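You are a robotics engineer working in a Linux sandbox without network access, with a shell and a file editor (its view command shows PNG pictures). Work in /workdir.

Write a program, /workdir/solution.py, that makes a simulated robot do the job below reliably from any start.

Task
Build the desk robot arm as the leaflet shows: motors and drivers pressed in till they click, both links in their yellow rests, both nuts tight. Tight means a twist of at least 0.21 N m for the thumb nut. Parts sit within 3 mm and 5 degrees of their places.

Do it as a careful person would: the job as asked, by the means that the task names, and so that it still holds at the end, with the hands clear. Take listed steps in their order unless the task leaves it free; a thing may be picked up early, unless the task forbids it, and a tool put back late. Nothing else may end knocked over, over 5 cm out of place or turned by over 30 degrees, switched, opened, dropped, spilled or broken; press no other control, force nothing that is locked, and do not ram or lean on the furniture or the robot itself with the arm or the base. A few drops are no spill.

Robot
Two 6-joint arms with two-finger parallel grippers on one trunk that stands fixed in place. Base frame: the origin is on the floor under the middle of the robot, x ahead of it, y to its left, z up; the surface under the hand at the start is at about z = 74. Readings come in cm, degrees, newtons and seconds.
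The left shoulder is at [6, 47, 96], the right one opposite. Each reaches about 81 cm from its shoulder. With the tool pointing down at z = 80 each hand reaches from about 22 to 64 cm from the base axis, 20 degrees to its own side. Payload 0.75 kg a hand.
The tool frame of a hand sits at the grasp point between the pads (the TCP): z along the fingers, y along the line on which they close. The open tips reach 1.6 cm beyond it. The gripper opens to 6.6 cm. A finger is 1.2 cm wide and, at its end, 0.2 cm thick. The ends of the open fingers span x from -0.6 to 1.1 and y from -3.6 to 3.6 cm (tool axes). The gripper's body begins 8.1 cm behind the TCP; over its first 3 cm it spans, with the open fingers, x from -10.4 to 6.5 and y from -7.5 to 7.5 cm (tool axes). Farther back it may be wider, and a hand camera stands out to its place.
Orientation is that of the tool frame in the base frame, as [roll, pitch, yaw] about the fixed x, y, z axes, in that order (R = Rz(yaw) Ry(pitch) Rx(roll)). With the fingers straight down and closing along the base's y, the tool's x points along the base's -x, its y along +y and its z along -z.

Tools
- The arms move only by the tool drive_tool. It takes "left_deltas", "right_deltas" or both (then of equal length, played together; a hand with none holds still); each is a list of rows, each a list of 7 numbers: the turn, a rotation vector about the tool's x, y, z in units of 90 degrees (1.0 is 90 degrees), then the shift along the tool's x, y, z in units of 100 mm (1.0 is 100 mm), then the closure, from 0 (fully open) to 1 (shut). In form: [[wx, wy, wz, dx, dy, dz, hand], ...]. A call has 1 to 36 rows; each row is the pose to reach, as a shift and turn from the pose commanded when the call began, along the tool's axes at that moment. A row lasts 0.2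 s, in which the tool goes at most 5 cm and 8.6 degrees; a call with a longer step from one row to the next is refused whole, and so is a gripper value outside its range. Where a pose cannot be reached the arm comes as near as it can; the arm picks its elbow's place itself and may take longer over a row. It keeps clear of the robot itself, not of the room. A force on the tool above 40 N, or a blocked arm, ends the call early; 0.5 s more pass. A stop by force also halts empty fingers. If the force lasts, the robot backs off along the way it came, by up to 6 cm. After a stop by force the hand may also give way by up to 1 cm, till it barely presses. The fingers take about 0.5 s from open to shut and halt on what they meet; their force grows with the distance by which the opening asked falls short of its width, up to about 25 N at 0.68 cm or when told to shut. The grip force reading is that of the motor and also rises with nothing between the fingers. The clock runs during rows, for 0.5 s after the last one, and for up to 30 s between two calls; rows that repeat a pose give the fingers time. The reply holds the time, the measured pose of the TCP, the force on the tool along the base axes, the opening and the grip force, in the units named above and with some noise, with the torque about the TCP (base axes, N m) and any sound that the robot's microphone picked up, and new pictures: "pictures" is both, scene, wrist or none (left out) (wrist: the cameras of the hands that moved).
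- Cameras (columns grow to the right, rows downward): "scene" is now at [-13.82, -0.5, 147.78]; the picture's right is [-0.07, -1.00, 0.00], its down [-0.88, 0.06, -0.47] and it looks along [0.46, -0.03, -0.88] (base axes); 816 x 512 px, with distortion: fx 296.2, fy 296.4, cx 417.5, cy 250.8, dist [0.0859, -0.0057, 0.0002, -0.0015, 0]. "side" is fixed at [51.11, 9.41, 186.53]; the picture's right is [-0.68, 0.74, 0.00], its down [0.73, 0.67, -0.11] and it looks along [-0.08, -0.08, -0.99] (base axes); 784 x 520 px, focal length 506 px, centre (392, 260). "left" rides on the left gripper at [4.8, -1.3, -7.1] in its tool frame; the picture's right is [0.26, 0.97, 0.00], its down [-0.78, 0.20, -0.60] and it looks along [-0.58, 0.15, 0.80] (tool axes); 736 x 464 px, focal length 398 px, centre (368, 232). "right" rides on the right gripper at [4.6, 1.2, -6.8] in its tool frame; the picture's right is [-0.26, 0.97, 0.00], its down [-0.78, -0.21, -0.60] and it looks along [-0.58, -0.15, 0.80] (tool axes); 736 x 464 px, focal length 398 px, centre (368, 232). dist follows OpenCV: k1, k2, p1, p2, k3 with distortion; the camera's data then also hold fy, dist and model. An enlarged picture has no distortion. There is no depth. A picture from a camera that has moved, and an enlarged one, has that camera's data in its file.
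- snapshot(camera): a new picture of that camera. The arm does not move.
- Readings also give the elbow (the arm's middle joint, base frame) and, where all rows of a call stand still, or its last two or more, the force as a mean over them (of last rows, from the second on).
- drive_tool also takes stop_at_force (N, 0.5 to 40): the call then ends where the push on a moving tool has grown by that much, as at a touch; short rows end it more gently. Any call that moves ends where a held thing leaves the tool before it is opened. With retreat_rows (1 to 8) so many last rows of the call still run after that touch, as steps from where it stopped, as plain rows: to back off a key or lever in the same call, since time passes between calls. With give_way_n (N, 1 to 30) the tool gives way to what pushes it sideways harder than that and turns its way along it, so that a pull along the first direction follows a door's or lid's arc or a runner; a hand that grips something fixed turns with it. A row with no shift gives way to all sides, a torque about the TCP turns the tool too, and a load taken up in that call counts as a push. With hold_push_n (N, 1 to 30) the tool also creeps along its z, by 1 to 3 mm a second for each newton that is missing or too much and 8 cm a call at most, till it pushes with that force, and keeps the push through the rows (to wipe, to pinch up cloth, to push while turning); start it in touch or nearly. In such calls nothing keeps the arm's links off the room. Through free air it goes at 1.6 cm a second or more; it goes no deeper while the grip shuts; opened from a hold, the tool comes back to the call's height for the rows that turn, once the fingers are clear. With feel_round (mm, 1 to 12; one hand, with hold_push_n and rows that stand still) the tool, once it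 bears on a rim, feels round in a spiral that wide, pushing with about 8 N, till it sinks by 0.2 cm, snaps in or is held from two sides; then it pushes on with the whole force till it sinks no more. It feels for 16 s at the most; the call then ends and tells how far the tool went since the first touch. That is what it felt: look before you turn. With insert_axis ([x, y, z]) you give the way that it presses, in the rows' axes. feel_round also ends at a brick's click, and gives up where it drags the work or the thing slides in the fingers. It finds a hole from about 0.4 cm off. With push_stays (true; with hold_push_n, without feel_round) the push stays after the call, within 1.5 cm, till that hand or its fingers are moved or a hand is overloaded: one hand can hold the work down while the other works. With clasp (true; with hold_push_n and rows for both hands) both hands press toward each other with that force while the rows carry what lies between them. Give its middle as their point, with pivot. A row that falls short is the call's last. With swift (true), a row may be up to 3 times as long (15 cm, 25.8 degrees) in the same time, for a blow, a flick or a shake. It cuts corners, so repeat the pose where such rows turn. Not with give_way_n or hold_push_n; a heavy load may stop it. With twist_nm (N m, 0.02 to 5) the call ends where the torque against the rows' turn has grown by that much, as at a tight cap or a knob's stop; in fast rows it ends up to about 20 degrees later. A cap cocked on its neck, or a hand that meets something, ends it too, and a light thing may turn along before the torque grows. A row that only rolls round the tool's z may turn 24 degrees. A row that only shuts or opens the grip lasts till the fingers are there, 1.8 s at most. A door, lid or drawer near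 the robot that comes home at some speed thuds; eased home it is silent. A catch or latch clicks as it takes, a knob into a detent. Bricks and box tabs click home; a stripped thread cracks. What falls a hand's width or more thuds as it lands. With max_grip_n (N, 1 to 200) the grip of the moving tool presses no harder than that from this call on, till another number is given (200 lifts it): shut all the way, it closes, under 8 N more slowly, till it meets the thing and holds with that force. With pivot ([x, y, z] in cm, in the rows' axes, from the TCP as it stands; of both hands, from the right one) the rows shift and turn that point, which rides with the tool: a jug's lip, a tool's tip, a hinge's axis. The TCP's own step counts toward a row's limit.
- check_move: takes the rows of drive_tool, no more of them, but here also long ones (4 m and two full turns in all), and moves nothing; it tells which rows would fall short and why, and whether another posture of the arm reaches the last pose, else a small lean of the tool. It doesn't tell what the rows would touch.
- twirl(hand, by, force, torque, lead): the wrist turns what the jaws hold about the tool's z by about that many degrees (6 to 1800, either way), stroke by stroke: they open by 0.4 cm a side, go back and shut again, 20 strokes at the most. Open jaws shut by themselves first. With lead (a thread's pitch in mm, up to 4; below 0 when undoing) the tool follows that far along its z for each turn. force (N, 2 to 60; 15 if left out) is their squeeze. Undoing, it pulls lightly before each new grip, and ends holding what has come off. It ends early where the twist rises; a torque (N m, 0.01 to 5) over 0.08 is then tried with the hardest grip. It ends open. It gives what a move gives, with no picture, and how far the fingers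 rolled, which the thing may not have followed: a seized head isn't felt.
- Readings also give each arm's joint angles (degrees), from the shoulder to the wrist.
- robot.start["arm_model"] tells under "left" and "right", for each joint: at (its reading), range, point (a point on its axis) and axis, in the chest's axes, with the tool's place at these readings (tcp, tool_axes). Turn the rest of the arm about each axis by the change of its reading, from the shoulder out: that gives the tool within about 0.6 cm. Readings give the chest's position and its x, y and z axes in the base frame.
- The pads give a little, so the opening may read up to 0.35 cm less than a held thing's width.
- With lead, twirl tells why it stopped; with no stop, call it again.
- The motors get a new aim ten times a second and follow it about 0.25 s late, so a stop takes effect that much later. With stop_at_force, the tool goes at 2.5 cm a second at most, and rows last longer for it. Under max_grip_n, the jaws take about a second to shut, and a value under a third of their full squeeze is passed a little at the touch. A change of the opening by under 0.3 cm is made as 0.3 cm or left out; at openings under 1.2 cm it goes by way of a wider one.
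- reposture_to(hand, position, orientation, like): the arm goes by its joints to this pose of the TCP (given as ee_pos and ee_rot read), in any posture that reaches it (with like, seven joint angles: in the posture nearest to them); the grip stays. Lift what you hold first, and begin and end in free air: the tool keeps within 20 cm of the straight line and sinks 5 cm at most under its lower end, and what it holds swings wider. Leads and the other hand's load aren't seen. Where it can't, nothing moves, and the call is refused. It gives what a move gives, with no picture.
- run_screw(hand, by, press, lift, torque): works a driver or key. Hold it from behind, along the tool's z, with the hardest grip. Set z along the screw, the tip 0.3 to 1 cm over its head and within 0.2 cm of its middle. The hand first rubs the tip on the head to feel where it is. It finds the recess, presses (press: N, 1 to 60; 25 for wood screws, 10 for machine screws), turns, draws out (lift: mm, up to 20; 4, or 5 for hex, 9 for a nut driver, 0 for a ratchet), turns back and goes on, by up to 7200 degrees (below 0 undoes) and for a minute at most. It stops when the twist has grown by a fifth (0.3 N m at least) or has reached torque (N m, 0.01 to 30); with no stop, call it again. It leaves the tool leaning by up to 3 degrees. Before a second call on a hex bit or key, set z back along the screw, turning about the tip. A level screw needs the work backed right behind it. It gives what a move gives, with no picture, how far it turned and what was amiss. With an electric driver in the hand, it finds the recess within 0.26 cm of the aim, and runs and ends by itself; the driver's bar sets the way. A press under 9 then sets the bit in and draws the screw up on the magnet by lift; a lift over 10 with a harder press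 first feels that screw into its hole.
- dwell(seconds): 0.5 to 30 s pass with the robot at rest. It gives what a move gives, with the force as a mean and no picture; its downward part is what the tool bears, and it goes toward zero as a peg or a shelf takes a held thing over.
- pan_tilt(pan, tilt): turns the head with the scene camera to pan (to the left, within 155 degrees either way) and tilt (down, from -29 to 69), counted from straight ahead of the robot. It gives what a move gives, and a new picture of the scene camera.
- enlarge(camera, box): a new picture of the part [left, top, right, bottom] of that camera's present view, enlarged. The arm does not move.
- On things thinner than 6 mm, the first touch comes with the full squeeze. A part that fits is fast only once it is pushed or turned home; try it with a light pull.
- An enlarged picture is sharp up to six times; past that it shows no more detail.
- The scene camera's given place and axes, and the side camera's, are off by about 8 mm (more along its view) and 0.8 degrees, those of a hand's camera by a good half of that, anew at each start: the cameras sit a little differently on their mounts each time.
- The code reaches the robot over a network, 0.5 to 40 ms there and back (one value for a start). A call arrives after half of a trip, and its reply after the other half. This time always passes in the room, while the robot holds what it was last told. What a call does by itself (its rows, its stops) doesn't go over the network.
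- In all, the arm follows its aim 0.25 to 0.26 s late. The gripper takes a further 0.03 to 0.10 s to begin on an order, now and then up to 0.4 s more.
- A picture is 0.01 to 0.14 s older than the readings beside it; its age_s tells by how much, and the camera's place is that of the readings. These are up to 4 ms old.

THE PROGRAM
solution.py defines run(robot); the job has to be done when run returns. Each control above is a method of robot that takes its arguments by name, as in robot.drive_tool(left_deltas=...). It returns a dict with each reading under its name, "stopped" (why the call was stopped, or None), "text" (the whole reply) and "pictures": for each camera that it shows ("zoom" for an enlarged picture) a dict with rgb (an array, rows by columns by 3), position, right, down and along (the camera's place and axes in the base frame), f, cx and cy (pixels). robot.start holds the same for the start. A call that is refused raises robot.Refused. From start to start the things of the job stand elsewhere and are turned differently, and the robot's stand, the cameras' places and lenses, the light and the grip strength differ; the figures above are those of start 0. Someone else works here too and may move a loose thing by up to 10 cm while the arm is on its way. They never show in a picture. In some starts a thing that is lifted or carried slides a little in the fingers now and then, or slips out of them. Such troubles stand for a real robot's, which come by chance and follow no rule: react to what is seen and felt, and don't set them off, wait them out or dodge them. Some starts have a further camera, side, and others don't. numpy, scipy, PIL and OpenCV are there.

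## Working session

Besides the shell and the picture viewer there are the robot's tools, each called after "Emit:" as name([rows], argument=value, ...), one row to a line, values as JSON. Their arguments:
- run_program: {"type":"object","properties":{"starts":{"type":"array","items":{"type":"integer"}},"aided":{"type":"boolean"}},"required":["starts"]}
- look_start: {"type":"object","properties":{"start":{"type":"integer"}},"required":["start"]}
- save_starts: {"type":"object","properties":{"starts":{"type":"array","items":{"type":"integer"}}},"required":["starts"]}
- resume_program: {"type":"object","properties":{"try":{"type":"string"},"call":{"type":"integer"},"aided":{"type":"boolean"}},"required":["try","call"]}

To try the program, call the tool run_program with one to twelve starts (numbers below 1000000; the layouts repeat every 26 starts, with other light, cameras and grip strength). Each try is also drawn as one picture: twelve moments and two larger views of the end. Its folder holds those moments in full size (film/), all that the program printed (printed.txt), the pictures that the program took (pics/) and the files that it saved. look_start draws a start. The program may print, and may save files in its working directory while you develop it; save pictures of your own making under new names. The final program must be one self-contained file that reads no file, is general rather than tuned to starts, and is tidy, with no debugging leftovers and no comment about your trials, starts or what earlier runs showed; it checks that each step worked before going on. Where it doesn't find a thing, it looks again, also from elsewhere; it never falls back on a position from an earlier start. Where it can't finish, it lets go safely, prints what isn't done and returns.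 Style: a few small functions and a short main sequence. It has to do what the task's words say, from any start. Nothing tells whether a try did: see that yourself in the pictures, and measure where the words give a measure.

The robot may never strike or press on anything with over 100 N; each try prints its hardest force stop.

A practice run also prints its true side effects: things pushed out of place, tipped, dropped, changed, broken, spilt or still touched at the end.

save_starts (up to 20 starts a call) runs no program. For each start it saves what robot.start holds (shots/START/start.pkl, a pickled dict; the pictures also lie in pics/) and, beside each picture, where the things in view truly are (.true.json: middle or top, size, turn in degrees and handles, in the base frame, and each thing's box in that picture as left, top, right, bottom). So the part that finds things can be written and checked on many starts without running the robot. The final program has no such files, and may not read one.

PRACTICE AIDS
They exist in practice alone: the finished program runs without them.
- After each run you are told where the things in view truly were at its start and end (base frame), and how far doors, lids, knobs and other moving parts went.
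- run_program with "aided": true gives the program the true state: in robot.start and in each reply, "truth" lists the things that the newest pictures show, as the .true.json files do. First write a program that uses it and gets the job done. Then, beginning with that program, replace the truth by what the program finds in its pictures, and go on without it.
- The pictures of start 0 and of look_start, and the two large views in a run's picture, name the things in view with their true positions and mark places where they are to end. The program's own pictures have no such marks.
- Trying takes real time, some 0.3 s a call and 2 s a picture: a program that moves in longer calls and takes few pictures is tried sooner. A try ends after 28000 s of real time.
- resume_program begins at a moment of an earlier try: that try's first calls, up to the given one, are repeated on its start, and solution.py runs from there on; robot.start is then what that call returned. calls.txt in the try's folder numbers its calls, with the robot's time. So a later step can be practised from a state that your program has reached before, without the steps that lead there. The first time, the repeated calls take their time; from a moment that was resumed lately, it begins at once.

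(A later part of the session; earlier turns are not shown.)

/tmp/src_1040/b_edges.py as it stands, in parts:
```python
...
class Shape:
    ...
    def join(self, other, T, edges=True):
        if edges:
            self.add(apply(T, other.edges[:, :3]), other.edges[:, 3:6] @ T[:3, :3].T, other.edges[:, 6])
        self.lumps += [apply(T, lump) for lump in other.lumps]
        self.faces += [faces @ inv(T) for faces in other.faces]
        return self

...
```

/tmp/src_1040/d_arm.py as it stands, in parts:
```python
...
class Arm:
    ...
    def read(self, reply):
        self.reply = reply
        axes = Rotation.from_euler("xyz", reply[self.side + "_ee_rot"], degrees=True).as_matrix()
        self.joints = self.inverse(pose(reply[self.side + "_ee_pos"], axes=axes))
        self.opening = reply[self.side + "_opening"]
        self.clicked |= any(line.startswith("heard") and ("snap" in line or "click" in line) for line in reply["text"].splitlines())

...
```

Emit:
run_program(starts=[13,15,16,17,19,22])

```text
start 13: the program ran to its end; ended at 1678 s after 1275 calls; force stops 0; side effects: none; picture: runs/032_start13/film.png
truly, at the start (base frame, cm): arm base middle [55.4, -2.0, 78.7], turned -110.0 degrees; upper arm link middle [56.8, 27.3, 78.0], turned -102.0 degrees; forearm link middle [56.1, -32.0, 75.0], turned -113.0 degrees; ball bearing middle [44.1, 31.8, 74.4], turned 138.0 degrees; large gear middle [48.9, 22.8, 74.9], turned -82.0 degrees; small gear middle [71.4, 30.7, 74.8], turned -110.0 degrees; ball bearing middle [39.2, -16.0, 74.4], turned -15.0 degrees; large gear middle [46.0, -31.0, 74.9], turned 161.0 degrees; small gear middle [34.0, -10.4, 74.8], turned 58.0 degrees; suction cup middle [41.8, 18.0, 75.2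], turned -32.0 degrees; guide bush middle [33.2, 23.9, 75.2], turned 85.0 degrees; lift rod middle [68.7, -38.1, 80.2], turned -81.0 degrees; tall motor middle [31.8, 8.8, 77.1], turned -117.0 degrees; short motor middle [68.3, -30.3, 76.4], turned -177.0 degrees; thumb nut middle [56.4, 38.8, 74.8], turned 0.0 degrees; motor driver middle [40.1, -4.2, 75.2], turned -89.0 degrees
truly, at the end (base frame, cm): arm base middle [37.2, -1.8, 78.7], turned -92.0 degrees; upper arm link middle [37.3, 1.4, 82.9], turned -62.0 degrees; forearm link middle [37.2, -8.5, 83.5], turned -122.0 degrees; ball bearing middle [34.5, 6.8, 78.4], turned 92.0 degrees; large gear middle [34.5, 6.7, 81.2], turned -67.0 degrees; small gear middle [38.4, -0.6, 84.7], turned -114.0 degrees; ball bearing middle [40.1, -3.9, 82.0], turned 2.0 degrees; large gear middle [40.1, -3.8, 84.7], turned -180.0 degrees; small gear middle [34.6, 10.4, 81.2], turned 22.0 degrees; suction cup middle [34.3, -13.2, 76.6], turned -90.0 degrees; guide bush middle [34.3, -13.2, 83.6], turned -154.0 degrees; lift rod middle [34.2, -13.2, 82.4], turned -47.0 degrees; tall motor middle [34.6, 10.4, 78.6], turned 178.0 degrees; short motor middle [38.4, -0.6, 82.8], turned -62.0 degrees; thumb nut middle [34.5, 6.8, 82.9], turned 125.0 degrees; motor driver middle [32.6, -0.5, 76.8], turned -92.0 degrees
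built 17 cpu 88

start 15: the program ran to its end; ended at 1656 s after 1274 calls; force stops 0; side effects: none; picture: runs/032_start15/film.png
truly, at the start (base frame, cm): arm base middle [47.2, 14.1, 78.7], turned -90.0 degrees; upper arm link middle [45.0, 54.3, 78.0], turned 16.0 degrees; forearm link middle [62.0, -20.1, 75.0], turned 28.0 degrees; ball bearing middle [47.8, 39.3, 74.4], turned -76.0 degrees; large gear middle [30.6, 21.5, 74.9], turned 90.0 degrees; small gear middle [38.0, 33.7, 74.8], turned -67.0 degrees; ball bearing middle [32.9, -1.2, 74.4], turned 65.0 degrees; large gear middle [36.7, -21.8, 74.9], turned 12.0 degrees; small gear middle [40.1, -12.3, 74.8], turned 30.0 degrees; suction cup middle [58.6, 5.1, 75.2], turned 28.0 degrees; guide bush middle [34.5, 5.8, 75.2], turned -149.0 degrees; lift rod middle [49.7, -24.4, 80.2], turned -100.0 degrees; tall motor middle [60.0, 24.2, 77.1], turned 144.0 degrees; short motor middle [32.6, 11.5, 76.4], turned 178.0 degrees; thumb nut middle [57.0, 37.6, 74.8], turned 15.0 degrees; motor driver middle [41.1, 39.6, 75.2], turned 147.0 degrees
truly, at the end (base frame, cm): arm base middle [36.4, -0.6, 78.7], turned -91.0 degrees; upper arm link middle [36.5, 2.6, 82.9], turned -61.0 degrees; forearm link middle [36.6, -7.3, 83.5], turned -121.0 degrees; ball bearing middle [33.6, 7.9, 78.4], turned -130.0 degrees; large gear middle [33.6, 7.9, 81.2], turned 64.0 degrees; small gear middle [33.6, 11.6, 81.2], turned -87.0 degrees; ball bearing middle [39.4, -2.6, 82.0], turned 56.0 degrees; large gear middle [39.4, -2.6, 84.7], turned 56.0 degrees; small gear middle [37.6, 0.6, 84.7], turned 20.0 degrees; suction cup middle [33.8, -12.0, 76.6], turned 8.0 degrees; guide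 bush middle [33.8, -12.0, 83.6], turned 167.0 degrees; lift rod middle [33.8, -12.0, 82.4], turned -77.0 degrees; tall motor middle [33.7, 11.5, 78.6], turned 89.0 degrees; short motor middle [37.6, 0.6, 82.8], turned -151.0 degrees; thumb nut middle [33.6, 7.9, 82.9], turned -168.0 degrees; motor driver middle [31.7, -4.6, 76.8], turned 89.0 degrees
again: the forearm link is not where it was
built 17 cpu 97

start 16: the program ran to its end; ended at 1808 s after 1521 calls; force stops 0; side effects: none; picture: runs/032_start16/film.png
truly, at the start (base frame, cm): arm base middle [51.5, 0.6, 78.7], turned -91.0 degrees; upper arm link middle [73.6, 30.9, 78.0], turned -98.0 degrees; forearm link middle [43.0, -44.2, 75.0], turned 130.0 degrees; ball bearing middle [44.9, 20.6, 74.4], turned -150.0 degrees; large gear middle [41.2, 37.0, 74.9], turned 91.0 degrees; small gear middle [32.3, 15.2, 74.8], turned -153.0 degrees; ball bearing middle [68.0, -34.2, 74.4], turned -108.0 degrees; large gear middle [35.9, -11.8, 74.9], turned 29.0 degrees; small gear middle [48.6, -27.1, 74.8], turned -137.0 degrees; suction cup middle [47.6, -32.2, 75.2], turned 109.0 degrees; guide bush middle [65.8, -8.6, 75.2], turned 162.0 degrees; lift rod middle [56.5, -32.4, 80.2], turned -78.0 degrees; tall motor middle [36.8, 8.6, 77.1], turned 113.0 degrees; short motor middle [39.0, -31.6, 76.4], turned 47.0 degrees; thumb nut middle [66.5, 45.3, 74.8], turned -144.0 degrees; motor driver middle [50.0, 20.8, 75.2], turned 133.0 degrees
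truly, at the end (base frame, cm): arm base middle [36.9, -1.9, 78.7], turned -91.0 degrees; upper arm link middle [37.0, 1.4, 82.9], turned -61.0 degrees; forearm link middle [37.1, -8.6, 83.5], turned -121.0 degrees; ball bearing middle [34.0, 6.7, 78.4], turned 177.0 degrees; large gear middle [34.1, 6.6, 81.2], turned 62.0 degrees; small gear middle [34.1, 10.3, 81.2], turned -142.0 degrees; ball bearing middle [39.9, -3.8, 82.0], turned -86.0 degrees; large gear middle [39.9, -3.9, 84.7], turned -5.0 degrees; small gear middle [38.1, -0.7, 84.7], turned -98.0 degrees; suction cup middle [34.3, -13.2, 76.6], turned 117.0 degrees; guide bush middle [34.4, -13.3, 83.6], turned -160.0 degrees; lift rod middle [34.3, -13.3, 82.4], turned -46.0 degrees; tall motor middle [34.1, 10.3, 78.6], turned 89.0 degrees; short motor middle [38.1, -0.7, 82.8], turned 119.0 degrees; thumb nut middle [34.0, 6.6, 82.9], turned 25.0 degrees; motor driver middle [32.3, -5.9, 76.8], turned 89.0 degrees
again: the fingers did not close on the upper link as they should
again: the fingers did not close on the upper link as they should
again: the short motor slipped out of the fingers
built 17 cpu 107

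start 17: the program ran to its end; ended at 1470 s after 1154 calls; force stops 0; side effects: none; picture: runs/032_start17/film.png
truly, at the start (base frame, cm): arm base middle [47.5, -9.7, 78.7], turned -92.0 degrees; upper arm link middle [54.3, 15.5, 78.0], turned 92.0 degrees; forearm link middle [29.0, -39.7, 75.0], turned 107.0 degrees; ball bearing middle [59.9, 9.8, 74.4], turned 80.0 degrees; large gear middle [38.0, 30.6, 74.9], turned -167.0 degrees; small gear middle [43.0, -28.4, 74.8], turned -17.0 degrees; ball bearing middle [60.2, -5.8, 74.4], turned 179.0 degrees; large gear middle [46.9, -60.9, 74.9], turned 40.0 degrees; small gear middle [35.5, -22.2, 74.8], turned 35.0 degrees; suction cup middle [26.7, 9.5, 75.2], turned -177.0 degrees; guide bush middle [56.0, -43.3, 75.2], turned 53.0 degrees; lift rod middle [57.6, -36.8, 80.2], turned -79.0 degrees; tall motor middle [44.9, 22.9, 77.1], turned -27.0 degrees; short motor middle [59.7, -22.1, 76.4], turned -47.0 degrees; thumb nut middle [39.0, 13.9, 74.8], turned -113.0 degrees; motor driver middle [26.6, -17.2, 75.2], turned 161.0 degrees
truly, at the end (base frame, cm): arm base middle [37.1, -2.3, 78.7], turned -90.0 degrees; upper arm link middle [37.1, 0.9, 82.9], turned -60.0 degrees; forearm link middle [37.4, -9.0, 83.5], turned -119.0 degrees; ball bearing middle [34.0, 6.2, 78.4], turned 13.0 degrees; large gear middle [34.1, 6.1, 81.2], turned 178.0 degrees; small gear middle [34.0, 9.8, 81.2], turned -11.0 degrees; ball bearing middle [40.1, -4.2, 82.0], turned -136.0 degrees; large gear middle [40.1, -4.2, 84.7], turned 122.0 degrees; small gear middle [38.2, -1.1, 84.7], turned 41.0 degrees; suction cup middle [34.7, -13.7, 76.6], turned -129.0 degrees; guide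 bush middle [34.7, -13.8, 83.6], turned 61.0 degrees; lift rod middle [34.7, -13.7, 82.4], turned -45.0 degrees; tall motor middle [34.0, 9.8, 78.6], turned -89.0 degrees; short motor middle [38.2, -1.1, 82.8], turned 30.0 degrees; thumb nut middle [34.0, 6.2, 82.9], turned 36.0 degrees; motor driver middle [32.5, -1.2, 76.8], turned 90.0 degrees
built 17 cpu 85

start 19: the program ran to its end; ended at 1652 s after 1290 calls; force stops 0; side effects: none; picture: runs/032_start19/film.png
truly, at the start (base frame, cm): arm base middle [48.1, -8.0, 78.7], turned -95.0 degrees; upper arm link middle [57.9, 33.1, 78.0], turned 7.0 degrees; forearm link middle [47.7, -35.5, 75.0], turned -127.0 degrees; ball bearing middle [38.9, 18.6, 74.4], turned -111.0 degrees; large gear middle [37.0, 25.6, 74.9], turned -92.0 degrees; small gear middle [60.8, 1.8, 74.8], turned 142.0 degrees; ball bearing middle [61.6, -38.6, 74.4], turned 119.0 degrees; large gear middle [27.5, -17.0, 74.9], turned 78.0 degrees; small gear middle [32.6, -10.4, 74.8], turned -158.0 degrees; suction cup middle [38.0, 11.0, 75.2], turned -10.0 degrees; guide bush middle [60.9, -29.4, 75.2], turned 67.0 degrees; lift rod middle [62.3, -45.9, 80.2], turned -83.0 degrees; tall motor middle [33.7, 4.3, 77.1], turned 157.0 degrees; short motor middle [28.5, -24.7, 76.4], turned 63.0 degrees; thumb nut middle [32.3, 10.1, 74.8], turned -171.0 degrees; motor driver middle [29.6, -5.0, 75.2], turned -87.0 degrees
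truly, at the end (base frame, cm): arm base middle [37.1, -2.6, 78.7], turned -90.0 degrees; upper arm link middle [37.1, 0.7, 82.9], turned -60.0 degrees; forearm link middle [37.3, -9.3, 83.5], turned -120.0 degrees; ball bearing middle [34.0, 5.9, 78.4], turned -132.0 degrees; large gear middle [34.1, 5.9, 81.2], turned -124.0 degrees; small gear middle [38.2, -1.3, 84.7], turned 108.0 degrees; ball bearing middle [40.0, -4.5, 82.0], turned -170.0 degrees; large gear middle [40.1, -4.5, 84.7], turned 58.0 degrees; small gear middle [34.0, 9.5, 81.2], turned 174.0 degrees; suction cup middle [34.6, -14.1, 76.6], turned 13.0 degrees; guide bush middle [34.6, -14.1, 83.6], turned 24.0 degrees; lift rod middle [34.6, -14.1, 82.4], turned -46.0 degrees; tall motor middle [34.0, 9.5, 78.6], turned 91.0 degrees; short motor middle [38.3, -1.4, 82.8], turned 120.0 degrees; thumb nut middle [34.1, 5.9, 82.9], turned 31.0 degrees; motor driver middle [32.5, -1.4, 76.8], turned -90.0 degrees
again: the nut slipped out of the fingers
again: the nut is not where it was
again: the nut is not where it was
again: the nut is not where it was
Not done: the shoulder nut does not feel tight.
built 17 cpu 105

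start 22: the program ran to its end; ended at 292 s after 189 calls; force stops 0; side effects: none; picture: runs/032_start22/film.png
truly, at the start (base frame, cm): arm base middle [59.2, -15.2, 78.7], turned 85.0 degrees; upper arm link middle [36.8, 22.8, 78.0], turned -140.0 degrees; forearm link middle [48.4, -51.3, 75.0], turned 97.0 degrees; ball bearing middle [65.3, 12.3, 74.4], turned -110.0 degrees; large gear middle [56.5, 32.6, 74.9], turned -171.0 degrees; small gear middle [39.0, 7.2, 74.8], turned -54.0 degrees; ball bearing middle [34.3, -8.9, 74.4], turned -107.0 degrees; large gear middle [33.3, -39.3, 74.9], turned 111.0 degrees; small gear middle [41.2, -40.1, 74.8], turned -127.0 degrees; suction cup middle [33.8, -16.5, 75.2], turned -41.0 degrees; guide bush middle [50.2, -37.9, 75.2], turned -83.0 degrees; lift rod middle [70.9, -49.4, 80.2], turned -119.0 degrees; tall motor middle [47.0, 38.8, 77.1], turned -50.0 degrees; short motor middle [56.9, -35.5, 76.4], turned 161.0 degrees; thumb nut middle [63.9, 21.3, 74.8], turned -163.0 degrees; motor driver middle [34.7, 33.7, 75.2], turned 39.0 degrees
truly, at the end (base frame, cm): arm base middle [57.8, -15.2, 78.7], turned 90.0 degrees; upper arm link middle [36.8, 22.8, 78.0], turned -140.0 degrees; forearm link middle [48.4, -51.3, 75.0], turned 97.0 degrees; ball bearing middle [65.3, 12.3, 74.4], turned -110.0 degrees; large gear middle [56.5, 32.6, 74.9], turned -171.0 degrees; small gear middle [39.0, 7.2, 74.8], turned -54.0 degrees; ball bearing middle [45.8, 11.0, 74.4], turned -89.0 degrees; large gear middle [33.3, -39.3, 74.9], turned 111.0 degrees; small gear middle [41.2, -40.1, 74.8], turned -127.0 degrees; suction cup middle [41.2, -33.9, 75.2], turned -74.0 degrees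; guide bush middle [50.2, -37.9, 75.2], turned -83.0 degrees; lift rod middle [70.9, -49.4, 80.2], turned -119.0 degrees; tall motor middle [47.0, 38.8, 77.1], turned -50.0 degrees; short motor middle [56.9, -35.5, 76.4], turned 161.0 degrees; thumb nut middle [63.9, 21.3, 74.8], turned -163.0 degrees; motor driver middle [34.7, 33.7, 75.2], turned 39.0 degrees
again: the base is not where it was
again: the base is not where it was
again: the base is not where it was
again: the base is not where it was
again: the base is not where it was
Stopped: too many tries
built 0 cpu 50
```

```bash
cd /workdir; cp -r src /tmp/src_032; cat /tmp/s3.txt | cut -c1-420; tail -42 runs/032_start22/log.txt | cut -c1-150
```

```text
2 [nut>39,27 l0] [small g>36,-27 r0] drag2 [cup>48,0 l16] r16/102 l0/52 l16/55 l0/71 [tall mo>54,-30 r40] r16/32 [upper l>62,42 l0] l0/67 l16/95 l0/70 l0/70 r0/49 r0/42 r16/37 r0/39 r0/47 [nut>51,-21 r16] r0/46 l22/24 r16/98 21s
3 [cup>36,-30 r0] [driver>33,33 l0] [small g>39,-24 r0] [short m>51,-21 r0] [bearing>33,-39 r0] drag2 r8/95 l0/52 [block>60,-45 r24] FAIL there is no way to fetch the second driver 20s
4 [bush>30,-33 r0] [cup>30,9 l0] [small g>45,24 l0] [small g>39,-33 r0] [short m>33,-48 r0] [bearing>48,-39 r0] drag2 l8/41 r0/73 [driver>33,9 l0] r16/75 r0/90 [tall mo>30,9 l0] r8/100 [upper l>31,9 l0] r16/91 r0/94 r0/89 r0/89 l16/34 r0/83 r0/74 l-24/27 l16/31 [nut>30,12 l0] [nut>42,-33 r22] r0/77 r0/34 r8/47 30s
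5 [bush>33,21 l0] [nut>51,-21 r0] [driver>36,-24 r0] [bearing>30,-33 r-8] drag2 [cup>48,0 l16] r16/102 r0/58 l8/43 l0/71 l0/80 l0/67 l0/79 l0/70 l0/70 r0/49 [short m>39,-33 r-32] r0/42 r8/43 r0/39 r0/46 r0/46 l22/24 r0/82 22s
6 [bush>36,-24 r0] [cup>51,21 l0] [bearing>36,39 l0] drag2 [cup>48,0 l16] r16/102 [driver>48,-21 r34] r0/57 [driver>48,15 l34] l8/43 l0/71 l0/80 l0/67 l0/79 l0/70 l0/70 l16/47 r0/42 r16/62 r8/53 r0/46 r0/46 r0/84 r0/82 25s
7 [bush>39,-27 r0] [driver>42,27 l0] [driver>36,30 l0] [small g>45,-21 r0] [small g>30,-27 r0] [tall mo>30,33 l0] drag2 [cup>48,0 l16] r16/102 l0/52 l8/43 l0/71 l0/80 l0/67 r16/33 l0/70 l0/70 r0/49 r0/42 r0/54 r0/39 r0/46 r0/46 r0/84 r8/90 35s
9 [forearm>37,-27 r0] [cup>39,27 l0] [nut>51,-36 r16] [driver>36,33 l0] [bearing>33,-33 r0] drag2 [cup>51,-3 l34] r16/100 l0/53 l8/44 l0/71 l0/80 l0/67 l0/79 l0/70 l0/70 r0/44 r0/37 r0/45 r8/49 r0/42 r0/42 [bush>54,33 l0] l22/26 r0/80 59s
10 [bush>30,-24 r0] [driver>33,-30 r0] drag2 [cup>48,0 l16] r16/102 r0/57 l8/43 r16/52 l0/80 l0/67 r16/33 l0/70 l0/70 r16/71 r0/42 r0/54 r0/39 r0/46 r0/46 r0/84 r0/82 21s
11 [bush>30,-24 r0] [driver>36,30 l0] [driver>30,30 l0] drag2 r8/95 l0/52 l8/43 r8/37 l0/80 l0/67 l0/79 l0/70 l0/70 l16/47 [block>51,-12 r24] r16/54 r0/48 r0/39 r0/46 r0/46 r0/84 r0/82 [block>63,-38 r24] 17s
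12 [cup>36,18 l0] [driver>33,-33 r0] [driver>39,-33 r0] [small g>45,24 l0] [small g>54,-33 r8] [bearing>48,-39 r0] drag2 l8/40 r0/71 r8/66 r0/88 [tall mo>33,9 l0] r16/102 [upper l>51,-15 l34] r0/88 r0/93 r0/87 r0/88 l16/32 [short m>57,-39 r40] r0/82 [forearm>43,-33 r-8] r0/73 l-24/28 l16/29 [nut>33,9 l28] [nut>51,-30 r16] r0/76 l8/44 r8/46 56s
14 [cup>33,21 l0] [small g>36,-30 r0] [large g>33,-39 r0] [bearing>45,24 l0] drag2 [cup>48,0 l16] r16/102 l0/52 l8/43 l0/71 l0/80 l0/67 l8/88 r8/36 l0/70 [bearing>51,21 l46] l16/47 r0/42 r0/48 r0/39 [large g>51,21 l28] l16/45 [nut>57,-45 r16] r0/46 r0/84 r0/82 36s
18 [forearm>36,-28 r0] [cup>39,27 l0] [small g>30,33 l0] [bearing>30,-42 r0] drag2 [cup>48,0 l16] r16/102 l0/52 l8/43 l0/71 l0/80 l0/67 l0/79 l0/70 l0/70 r0/49 [short m>54,-27 r40] r0/42 r0/54 l8/48 r0/47 r0/46 l22/24 r0/82 39s
24 [cup>42,30 l0] [driver>42,-24 r0] [bearing>33,-24 r0] drag2 [cup>48,0 l16] r16/102 r0/57 l8/42 l0/71 l8/87 l-8/56 l0/79 l0/70 l0/70 r0/48 [short m>57,-48 r-16] r0/42 [block>60,-48 r24] [forearm>48,-48 r40] r0/54 r0/39 r0/46 r0/46 l22/23 r0/82 [block>60,-32 r24] 30s
46 80 survey [ 59.55 -13.97] 86.52 []
47 85 ===== ready cpu 17.49
47 85 shift to [ 42. -33.]
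47 85 take cup right 0 [ 34.31 -15.9 ]
50 94   seen 0.93 95 [-0.03 -0.01  0.07 -0.08 -0.15  0.  ]
52 96   seen 0.95 93 [ 0.01 -0.   -0.01 -0.07 -0.21 -0.  ]
58 103   load 0.98 57 [-0.14 -0.06 -0.02 -0.09 -0.21 -0.  ]
63 109 shift to [ 57. -45.]
63 109 take nut right 0 [ 47.26 -27.75]
66 117   seen 0.85 84 [-0.03 -0.   -0.11 -0.03 -0.02  0.  ]
68 119   seen 0.93 84 [-0.02 -0.06  0.09 -0.05 -0.12  0.  ]
75 127   load 0.97 63 [ 0.   -0.09 -0.04  0.1  -0.21 -0.75]
80 134 shift to [45. 12.]
80 134 take bearing left 16 [34.56 -8.32]
85 148   seen 0.81 145 [-0.14 -0.12 -0.04  0.04  0.02  0.  ]
87 150   seen 0.81 144 [ 0.02  0.02 -0.03  0.04  0.05 -0.  ]
95 159   load 0.88 120 [-0.01 -0.02 -0.04  0.24 -0.07 -0.  ]
100 165 drag 16 [('right', 4.4)] 0
105 176   base 0.85 134 [-0.   -0.22  0.02]
108 182    STOP drive_tool stopped in row 10 (right hand): the held thing left the tool
108 182   drag [([2.4, 1.4, 1.0], 0.0)] stopped in row 10 (right hand): the held thing left the tool; the commanded pose is now the measured one
121 192 survey [ 58.16 -13.96] 91.33 []
121 192 drag 45 [('left', 1.2), ('right', 3.7)] 0
126 205   base 0.23 197 [ 0.03  0.01 -0.  ]
126 205 AGAIN the base is not where it was
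136 213 survey [ 58.16 -13.97] 91.31 []
136 213 drag 45 [('left', 1.2), ('right', 3.7)] 0
141 225   base 0.23 208 [ 0.05  0.08 -0.  ]
141 225 AGAIN the base is not where it was
151 233 survey [ 58.16 -13.97] 91.30 []
151 233 drag 45 [('left', 1.2), ('right', 3.7)] 0
156 245   base 0.24 208 [ 0.04 -0.01 -0.  ]
156 245 AGAIN the base is not where it was
166 253 survey [ 58.16 -13.97] 91.30 []
166 253 drag 45 [('left', 1.2), ('right', 3.7)] 0
171 265   base 0.22 195 [ 0.07  0.05 -0.  ]
171 265 AGAIN the base is not where it was
181 273 survey [ 58.16 -13.97] 91.30 []
181 273 drag 45 [('left', 1.2), ('right', 3.7)] 0
186 285   base 0.24 263 [ 0.02 -0.11 -0.  ]
186 285 AGAIN the base is not where it was
186 285 Stopped too many tries
```

```bash
cd /workdir; sed -n '/===== shoulder nut/,/===== elbow bearing/p' runs/032_start19/log.txt | cut -c1-150 | grep -v "  land "; for s in 13 15 16 17 19; do echo $s $(grep " HOP " runs/032_start$s/log.txt | awk '{n=""; for(i=4;i<=NF;i++){if($i=="left"||$i=="right")break; n=n $i}; print n}' | uniq -c | awk '{printf "%s:%s ",$2,$1}'); done
```

```text
575 742 ===== shoulder nut cpu 69.62
575 742 take nut left 0 [29.84 21.13]
578 746   seen 0.81 84 [ 0.04  0.04 -0.12  0.04 -0.05 -0.  ]
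580 748   seen 0.71 84 [-0.02  0.01  0.03  0.03 -0.03 -0.  ]
586 755    STOP drive_tool stopped in row 5 (left hand): the held thing left the tool
586 755 AGAIN the nut slipped out of the fingers
597 763 survey [36.75 -2.42] -89.40 []
597 763 take nut left 0 [25.73 15.96]
601 776   seen 0.40 85 [-0.24 -0.17 -0.02 -0.01 -0.04  0.  ]
601 776 AGAIN the nut is not where it was
610 786 survey [36.75 -2.42] -89.40 []
610 786 take nut left 0 [25.74 15.96]
614 799   seen 0.37 84 [-0.23 -0.15 -0.01 -0.02 -0.04  0.  ]
614 799 AGAIN the nut is not where it was
623 808 survey [36.75 -2.42] -89.40 []
623 808 take nut left 0 [25.73 15.96]
627 822   seen 0.45 85 [-0.26 -0.16 -0.02 -0.02 -0.05 -0.  ]
627 822 AGAIN the nut is not where it was
636 831 survey [36.75 -2.42] -89.40 []
636 831 take nut left 0 [25.73 15.96]
640 845   seen 0.45 84 [-0.23 -0.16 -0.   -0.   -0.04  0.  ]
642 847   seen 0.57 84 [-0.19 -0.02 -0.11 -0.1   0.08  0.  ]
650 859   load 0.53 60 [ 0.11 -0.02 -0.3  -0.11  3.75 -0.13]
650 859   base 0.72 569 [ 0.05 -0.02 -0.01]
650 859   part upper link 0.73 314 [-0.    0.   -0.   -0.03  0.05 -0.03]
650 859   HOP shoulder nut left 0 (0, 0) 65.94
662 870     stroke 134.75 [0.1  0.09 0.8 ] 2.58 False
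692 906     stroke 134.84 [-0.16  0.11 -0.06] 2.58 False
700 919     stroke 135.02 [-0.17  0.11 -0.12] 2.58 False
708 932     stroke 135.13 [-0.1   0.13 -0.1 ] 2.58 False
717 946     stroke 134.89 [-0.11  0.16 -0.37] 2.60 False
725 960     stroke 134.39 [-0.07  0.13 -0.26] 2.60 False
733 973     stroke 134.62 [-0.07  0.17 -0.15] 2.63 False
742 988     stroke 135.07 [-0.04  0.02 -0.09] 2.58 False
750 1001     stroke 134.97 [-0.09  0.1  -0.15] 2.58 False
758 1015     stroke 135.01 [-0.13  0.06 -0.31] 2.58 False
766 1028     stroke 135.35 [-0.11  0.04 -0.28] 2.58 False
775 1042     stroke 134.74 [-0.05  0.04 -0.14] 2.58 False
783 1056     stroke 134.40 [-0.06  0.11 -0.19] 2.58 False
791 1069     stroke 134.79 [-0.15  0.12 -0.18] 2.58 False
800 1083     stroke 134.96 [-0.02  0.07 -0.18] 2.60 False
808 1096     stroke 134.93 [ 0.    0.13 -0.21] 2.58 False
814 1102   base 0.59 760 [-0.05 -0.06  0.02]
814 1102   CHECK shoulder nut 0.56 84 [ 0.03  0.06 -0.25 -0.76  0.49 -0.  ]
815 1104 ===== elbow bearing cpu 87.60
13 cup:1 firstdriver:3 seconddriver:1 shoulderbearing:1 tallmotor:1 upperlink:1 shouldersmallgear:1 shoulderlargegear:1 shouldernut:1 elbowbearing:1 shortmotor:2 forearmlink:1 elbowsmallgear:1 elbowlargegear:1 elbownut:1 bush:7 rod:1
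15 cup:4 firstdriver:1 seconddriver:2 shoulderbearing:1 tallmotor:1 upperlink:2 shouldersmallgear:1 shoulderlargegear:1 shouldernut:1 elbowbearing:1 shortmotor:1 forearmlink:1 elbowsmallgear:1 elbowlargegear:1 elbownut:1 bush:1 rod:1
16 cup:2 firstdriver:13 seconddriver:4 shoulderbearing:1 tallmotor:1 upperlink:1 shouldersmallgear:1 shoulderlargegear:1 shouldernut:1 elbowbearing:1 shortmotor:1 forearmlink:1 elbowsmallgear:1 elbowlargegear:1 elbownut:1 bush:11 rod:1
17 cup:2 firstdriver:1 seconddriver:1 shoulderbearing:1 tallmotor:1 upperlink:1 shouldersmallgear:1 shoulderlargegear:1 shouldernut:1 elbowbearing:1 shortmotor:1 forearmlink:1 elbowsmallgear:1 elbowlargegear:1 elbownut:1 bush:2 rod:2
19 cup:1 firstdriver:1 seconddriver:3 shoulderbearing:1 tallmotor:1 upperlink:1 shouldersmallgear:1 shoulderlargegear:1 shouldernut:1 elbowbearing:1 shortmotor:2 forearmlink:1 elbowsmallgear:1 elbowlargegear:1 elbownut:2 bush:1 rod:1
```

```bash
cd /workdir; python3 - <<'E'
from PIL import Image
import glob
def pics(run,cam): return sorted([f for f in glob.glob(f'runs/{run}/pics/*_{cam}.png')],key=lambda f:int(f.split('/')[-1].split('_')[0]))
M=Image.new('RGB',(1472,928))
M.paste(Image.open(pics('032_start22','left')[-1]).rotate(180),(0,0))
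M.paste(Image.open(pics('032_start22','right')[-1]).rotate(180),(736,0))
M.paste(Image.open('runs/032_start19/v0640.jpg').resize((736,464)),(0,464))
import re
L=open('runs/032_start16/log.txt').read().split('\n')
i=[k for k,l in enumerate(L) if 'did not close' in l][0]
print('\n'.join(l[:140] for l in L[i-5:i+22] if ' land ' not in l))
M.paste(Image.open('runs/032_start16/v%04d.jpg'%int(L[i-1].split()[0])).resize((736,464)),(736,464))
M.save('/tmp/m.png')
i=[k for k,l in enumerate(L) if 'slipped' in l][0]
print('\n'.join(l[:140] for l in L[i-6:i+8] if ' land ' not in l))
E
```

```text
579 682 ===== upper link cpu 62.54
579 682 shift to [54.  41.2]
579 682 take upper link left 40 [74.65 36.27]
583 690   seen 0.66 331 [-0.17  0.39 -0.04 -0.03 -0.06  0.02]
585 692   seen 0.65 269 [-0.02 -0.06 -0.02 -0.22 -0.17  0.1 ]
587 694 AGAIN the fingers did not close on the upper link as they should
599 704 survey [37.34 -2.23] -90.75 []
599 704 shift to [54.  41.2]
599 704 take upper link left 46 [74.62 35.89]
603 715   seen 0.68 320 [-0.23  0.42 -0.02  0.07  0.02  0.15]
605 717   seen 0.64 265 [-0.01  0.    0.01 -0.14 -0.11  0.12]
607 720 AGAIN the fingers did not close on the upper link as they should
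619 729 survey [37.34 -2.23] -90.73 []
619 729 shift to [54.  41.2]
619 729 take upper link left 46 [74.55 35.63]
623 740   seen 0.71 325 [-0.22  0.46 -0.02  0.19 -0.05  0.02]
625 742   seen 0.63 270 [ 0.01 -0.01  0.01 -0.11 -0.1   0.21]
637 755   load 0.70 198 [-0.02 -0.02  0.01  0.01 -0.13  0.68]
642 761 take upper link left 0 [54.28 41.09]
647 769   seen 0.73 275 [-0.07 -0.03 -0.08 -0.18  0.61 -0.37]
649 771   seen 0.70 259 [ 0.03  0.02 -0.01 -0.1   0.27 -0.02]
658 783   load 0.70 212 [ 0.02 -0.01 -0.02 -0.01  0.02  0.51]
658 783   base 0.89 117 [ 0.05 -0.03  0.01]
658 783   HOP upper link left 0 (0, 0) 60.71
961 1154   CHECK elbow bearing 0.89 123 [-0.03 -0.1   0.02  0.04  0.08  0.  ]
962 1155 ===== short motor cpu 83.52
962 1155 take short motor right 0 [ 39.31 -31.82]
966 1160   seen 0.72 135 [ 0.08 -0.14 -0.06 -0.09 -0.12 -0.11]
968 1163   seen 0.76 133 [-0.03  0.02  0.05  0.12 -0.13 -0.01]
974 1170    STOP drive_tool stopped in row 5 (right hand): the held thing left the tool
974 1170 AGAIN the short motor slipped out of the fingers
985 1178 survey [37.34 -2.21] -90.81 []
985 1178 take short motor right 0 [ 38.7  -28.31]
988 1187   seen 0.70 121 [-0.06 -0.12  0.01 -0.09  0.04 -4.89]
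990 1189   seen 0.74 133 [ 0.02  0.02 -0.03  0.06 -0.06 -0.26]
1001 1203   load 0.80 99 [ 0.07  0.02 -0.05 -0.38 -0.45 -0.03]
1001 1203   base 0.71 633 [ 0.04 -0.06  0.  ]
1001 1203   part upper link 0.72 334 [-0.04  0.01 -0.01 -0.02 -0.01 -0.03]
```

View /tmp/m.png

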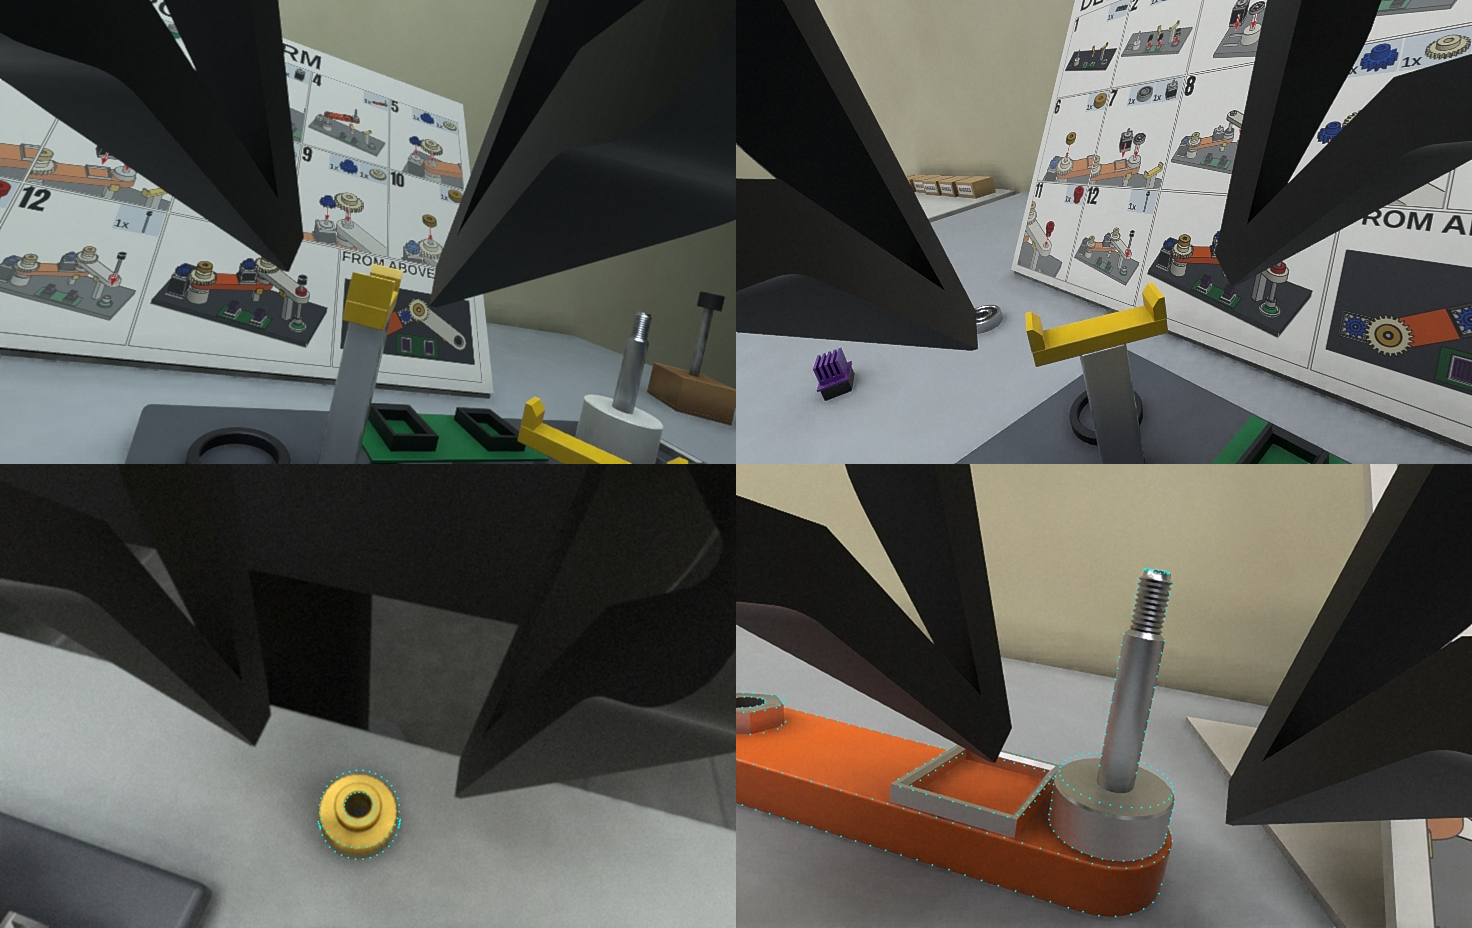

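```bash
cd /workdir; sed -n '/===== first driver/,/===== second driver/p' runs/032_start16/log.txt | grep -E "HOP|PROBE|PLACE|KIN|load|pressed" | cut -c1-130 | head -50;  sed -n '/===== bush/,/===== rod/p' runs/032_start16/log.txt | grep -E "HOP|PROBE|PLACE|KIN|jigg" | cut -c1-130; sed -n '/===== bush/,/===== rod/p' runs/032_start13/log.txt | grep -E "HOP|PROBE|PLACE|KIN|jigg" | cut -c1-130
```

```text
237 372   load 0.97 70 [ 0.02  0.    0.01  0.35 -0.69 -0.05]
237 372   HOP first driver left 0 (0, 0) 48.15
247 380   load 0.97 71 [ 0.    0.   -0.01  0.01  0.08  0.03]
247 380   PROBE first driver left kin [ 0.15 -0.08  0.62] seen [ 0.14 -0.07  0.61] tilt 0.29 ahead [0.57 0.14]
250 382   load 0.92 71 [-0.   -0.    0.    0.02  0.07  0.06]
250 382   HOP first driver left 0 (0, 0) 48.19
259 390   load 0.93 71 [ 0.    0.   -0.01 -0.01 -0.13  0.08]
259 390   PROBE first driver left kin [ 0.03 -0.08  0.55] seen [ 0.07 -0.03  0.42] tilt 0.11 ahead [0.57 0.14]
262 393   load 0.94 71 [-0.    0.    0.    0.03  0.02  0.12]
262 393   HOP first driver left 0 (1, 0) 48.91
273 401   load 0.97 71 [ 0.01 -0.   -0.01 -0.12 -0.06  0.06]
273 401   PROBE first driver left kin [ 0.14 -0.12  0.63] seen [ 0.13 -0.11  0.61] tilt 0.49 ahead [0.57 0.14]
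276 404   load 0.93 71 [ 0.   -0.    0.    0.02 -0.09  0.07]
276 404   HOP first driver left 0 (-1, 0) 48.47
287 412   load 0.96 71 [ 0.    0.   -0.   -0.08 -0.11  0.03]
287 412   PROBE first driver left kin [ 0.04 -0.11  0.63] seen [ 0.03 -0.08  0.6 ] tilt 0.38 ahead [0.57 0.14]
290 415   load 0.96 71 [ 0.    0.   -0.   -0.    0.09  0.05]
290 415   HOP first driver left 0 (0, 1) 49.46
301 424   load 0.96 71 [ 0.    0.   -0.01 -0.15 -0.25  0.04]
301 424   PROBE first driver left kin [ 0.01 -0.04  0.58] seen [ 0.04 -0.04  0.55] tilt 0.50 ahead [0.57 0.13]
304 427   load 0.97 71 [-0.   -0.    0.01 -0.12 -0.1  -0.02]
304 427   HOP first driver left 0 (0, -1) 48.84
318 438   load 0.94 71 [ 0.01  0.01 -0.02 -0.05 -0.07 -0.01]
318 438   PROBE first driver left kin [ 0.11 -0.08  0.62] seen [ 0.1  -0.07  0.59] tilt 0.12 ahead [0.57 0.14]
321 441   load 0.97 71 [ 0.    0.   -0.01  0.05 -0.01  0.05]
321 441   HOP first driver left 0 (0, 0) 48.47
330 448   load 0.99 71 [ 0.01  0.   -0.01 -0.07 -0.07  0.07]
330 448   PROBE first driver left kin [ 0.05 -0.06  0.58] seen [ 0.07 -0.03  0.55] tilt 0.23 ahead [0.57 0.14]
333 451   load 0.96 71 [ 0.   -0.   -0.   -0.04 -0.12  0.05]
333 451   HOP first driver left 0 (2, 0) 49.01
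346 461   load 0.97 71 [ 0.    0.   -0.01  0.03  0.05  0.09]
346 461   PROBE first driver left kin [ 0.16 -0.1   0.65] seen [ 0.16 -0.09  0.64] tilt 0.11 ahead [0.57 0.14]
349 464   load 0.97 71 [-0.   -0.    0.01  0.07  0.02  0.05]
349 464   HOP first driver left 0 (-2, 0) 49.42
359 471   load 0.93 71 [ 0.    0.   -0.01  0.03  0.08  0.01]
359 471   PROBE first driver left kin [-0.15 -0.1   0.71] seen [-0.18 -0.07  0.68] tilt 0.28 ahead [0.57 0.14]
362 474   load 0.97 71 [-0.    0.   -0.01  0.06  0.18 -0.06]
362 474   HOP first driver left 0 (1, 1) 48.55
374 484   load 0.96 71 [ 0.01  0.   -0.01 -0.01 -0.13  0.04]
374 484   PROBE first driver left kin [ 0.23 -0.05  0.71] seen [ 0.23 -0.03  0.69] tilt 0.49 ahead [0.57 0.14]
377 487   load 0.96 71 [ 0.   -0.   -0.01 -0.1  -0.04  0.04]
377 487   HOP first driver left 0 (-1, -1) 48.69
391 498   load 0.96 71 [-0.    0.01 -0.   -0.    0.02 -0.09]
391 498   PROBE first driver left kin [-0.04 -0.11  0.61] seen [-0.06 -0.07  0.6 ] tilt 0.48 ahead [0.57 0.14]
394 501   load 0.97 71 [-0.    0.    0.01  0.13 -0.04 -0.11]
394 501   HOP first driver left 0 (1, -1) 49.02
402 507   load 1.00 71 [ 0.01  0.   -0.01 -0.07 -0.11  0.14]
402 507   PROBE first driver left kin [ 0.16 -0.09  0.62] seen [ 0.14 -0.11  0.6 ] tilt 0.14 ahead [0.57 0.14]
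405 510   load 0.94 71 [-0.    0.    0.   -0.03 -0.05  0.03]
405 510   HOP first driver left 0 (-1, 1) 48.94
1332 1635   HOP bush right 0 (0, 0) 82.00
1341 1642   PROBE bush right kin [0.02 0.05 1.44] seen [0.01 0.06 1.46] tilt 0.05 ahead [0.52 0.29]
1344 1646   HOP bush right 0 (0, 0) 81.98
1352 1652   PROBE bush right kin [0.16 0.19 1.47] seen [0.14 0.18 1.47] tilt 0.41 ahead [0.52 0.29]
1355 1655   HOP bush right 0 (1, 0) 81.89
1365 1662   PROBE bush right kin [-0.04  0.08  1.46] seen [-0.03  0.08  1.46] tilt 0.66 ahead [0.52 0.29]
1368 1665   HOP bush right 0 (-1, 0) 82.48
1377 1672   PROBE bush right kin [0.08 0.08 1.47] seen [0.06 0.07 1.46] tilt 0.68 ahead [0.53 0.3 ]
1380 1675   HOP bush right 0 (0, 1) 82.16
1390 1683   PROBE bush right kin [-0.01  0.14  1.49] seen [0.01 0.1  1.47] tilt 0.53 ahead [0.52 0.29]
1393 1686   HOP bush right 0 (0, -1) 81.26
1400 1692   PROBE bush right kin [ 0.05 -0.1   1.47] seen [ 0.04 -0.05  1.44] tilt 0.47 ahead [0.51 0.29]
1403 1694   HOP bush right 0 (0, 0) 81.59
1411 1701   PROBE bush right kin [0.09 0.05 1.46] seen [0.08 0.08 1.46] tilt 0.10 ahead [0.52 0.3 ]
1414 1704   HOP bush right 0 (2, 0) 81.71
1424 1711   PROBE bush right kin [0.17 0.16 1.45] seen [0.17 0.18 1.45] tilt 0.20 ahead [0.52 0.29]
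1427 1714   HOP bush right 0 (-2, 0) 81.98
1437 1722   PROBE bush right kin [-0.14 -0.04  1.46] seen [-0.14 -0.05  1.43] tilt 1.65 ahead [0.51 0.3 ]
1440 1725   HOP bush right 0 (1, 1) 81.33
1449 1733   PROBE bush right kin [0.06 0.16 1.45] seen [0.06 0.16 1.45] tilt 0.17 ahead [0.54 0.32]
1452 1736   HOP bush right 0 (-1, -1) 83.45
1467 1748   KIN [0.02 0.08 0.06]
1468 1749   PLACE [-0.03  0.03  0.11] 3.23
1112 1516   HOP bush left -24 (0, 0) 28.11
1122 1524   PROBE bush left kin [ 0.13 -0.15  1.53] seen [ 0.13 -0.2   1.49] tilt 0.95 ahead [-0.19  0.13]
1125 1527   HOP bush left -24 (0, 0) 33.14
1137 1536   PROBE bush left kin [ 0.01 -0.05  1.5 ] seen [-0.02 -0.03  1.49] tilt 0.18 ahead [-0.19  0.12]
1140 1539   HOP bush left -24 (1, 0) 32.91
1150 1547   PROBE bush left kin [-0.03 -0.01  1.54] seen [ 0.08 -0.47  1.76] tilt 10.73 ahead [-0.19  0.13]
1153 1550   HOP bush left -24 (-1, 0) 33.05
1164 1559   PROBE bush left kin [ 0.21 -0.25  1.62] seen [ 0.17 -0.18  1.56] tilt 1.47 ahead [-0.18  0.11]
1167 1562   HOP bush left -24 (0, 1) 35.25
1177 1570   PROBE bush left kin [ 0.08 -0.27  1.61] seen [ 0.04 -0.29  1.53] tilt 0.65 ahead [-0.18  0.09]
1180 1573   HOP bush left -24 (0, -1) 37.48
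1190 1581   PROBE bush left kin [0.1  0.01 1.56] seen [ 0.08 -0.    1.56] tilt 0.53 ahead [-0.17  0.09]
1193 1584   HOP bush left -24 (0, 0) 37.36
1205 1599     jiggled [-0.13  0.12  0.23] -0.35
1209 1604   KIN [-0.1   0.11  0.2 ]
1210 1605   PLACE [-0.04 -0.02  0.29] 0.86
```

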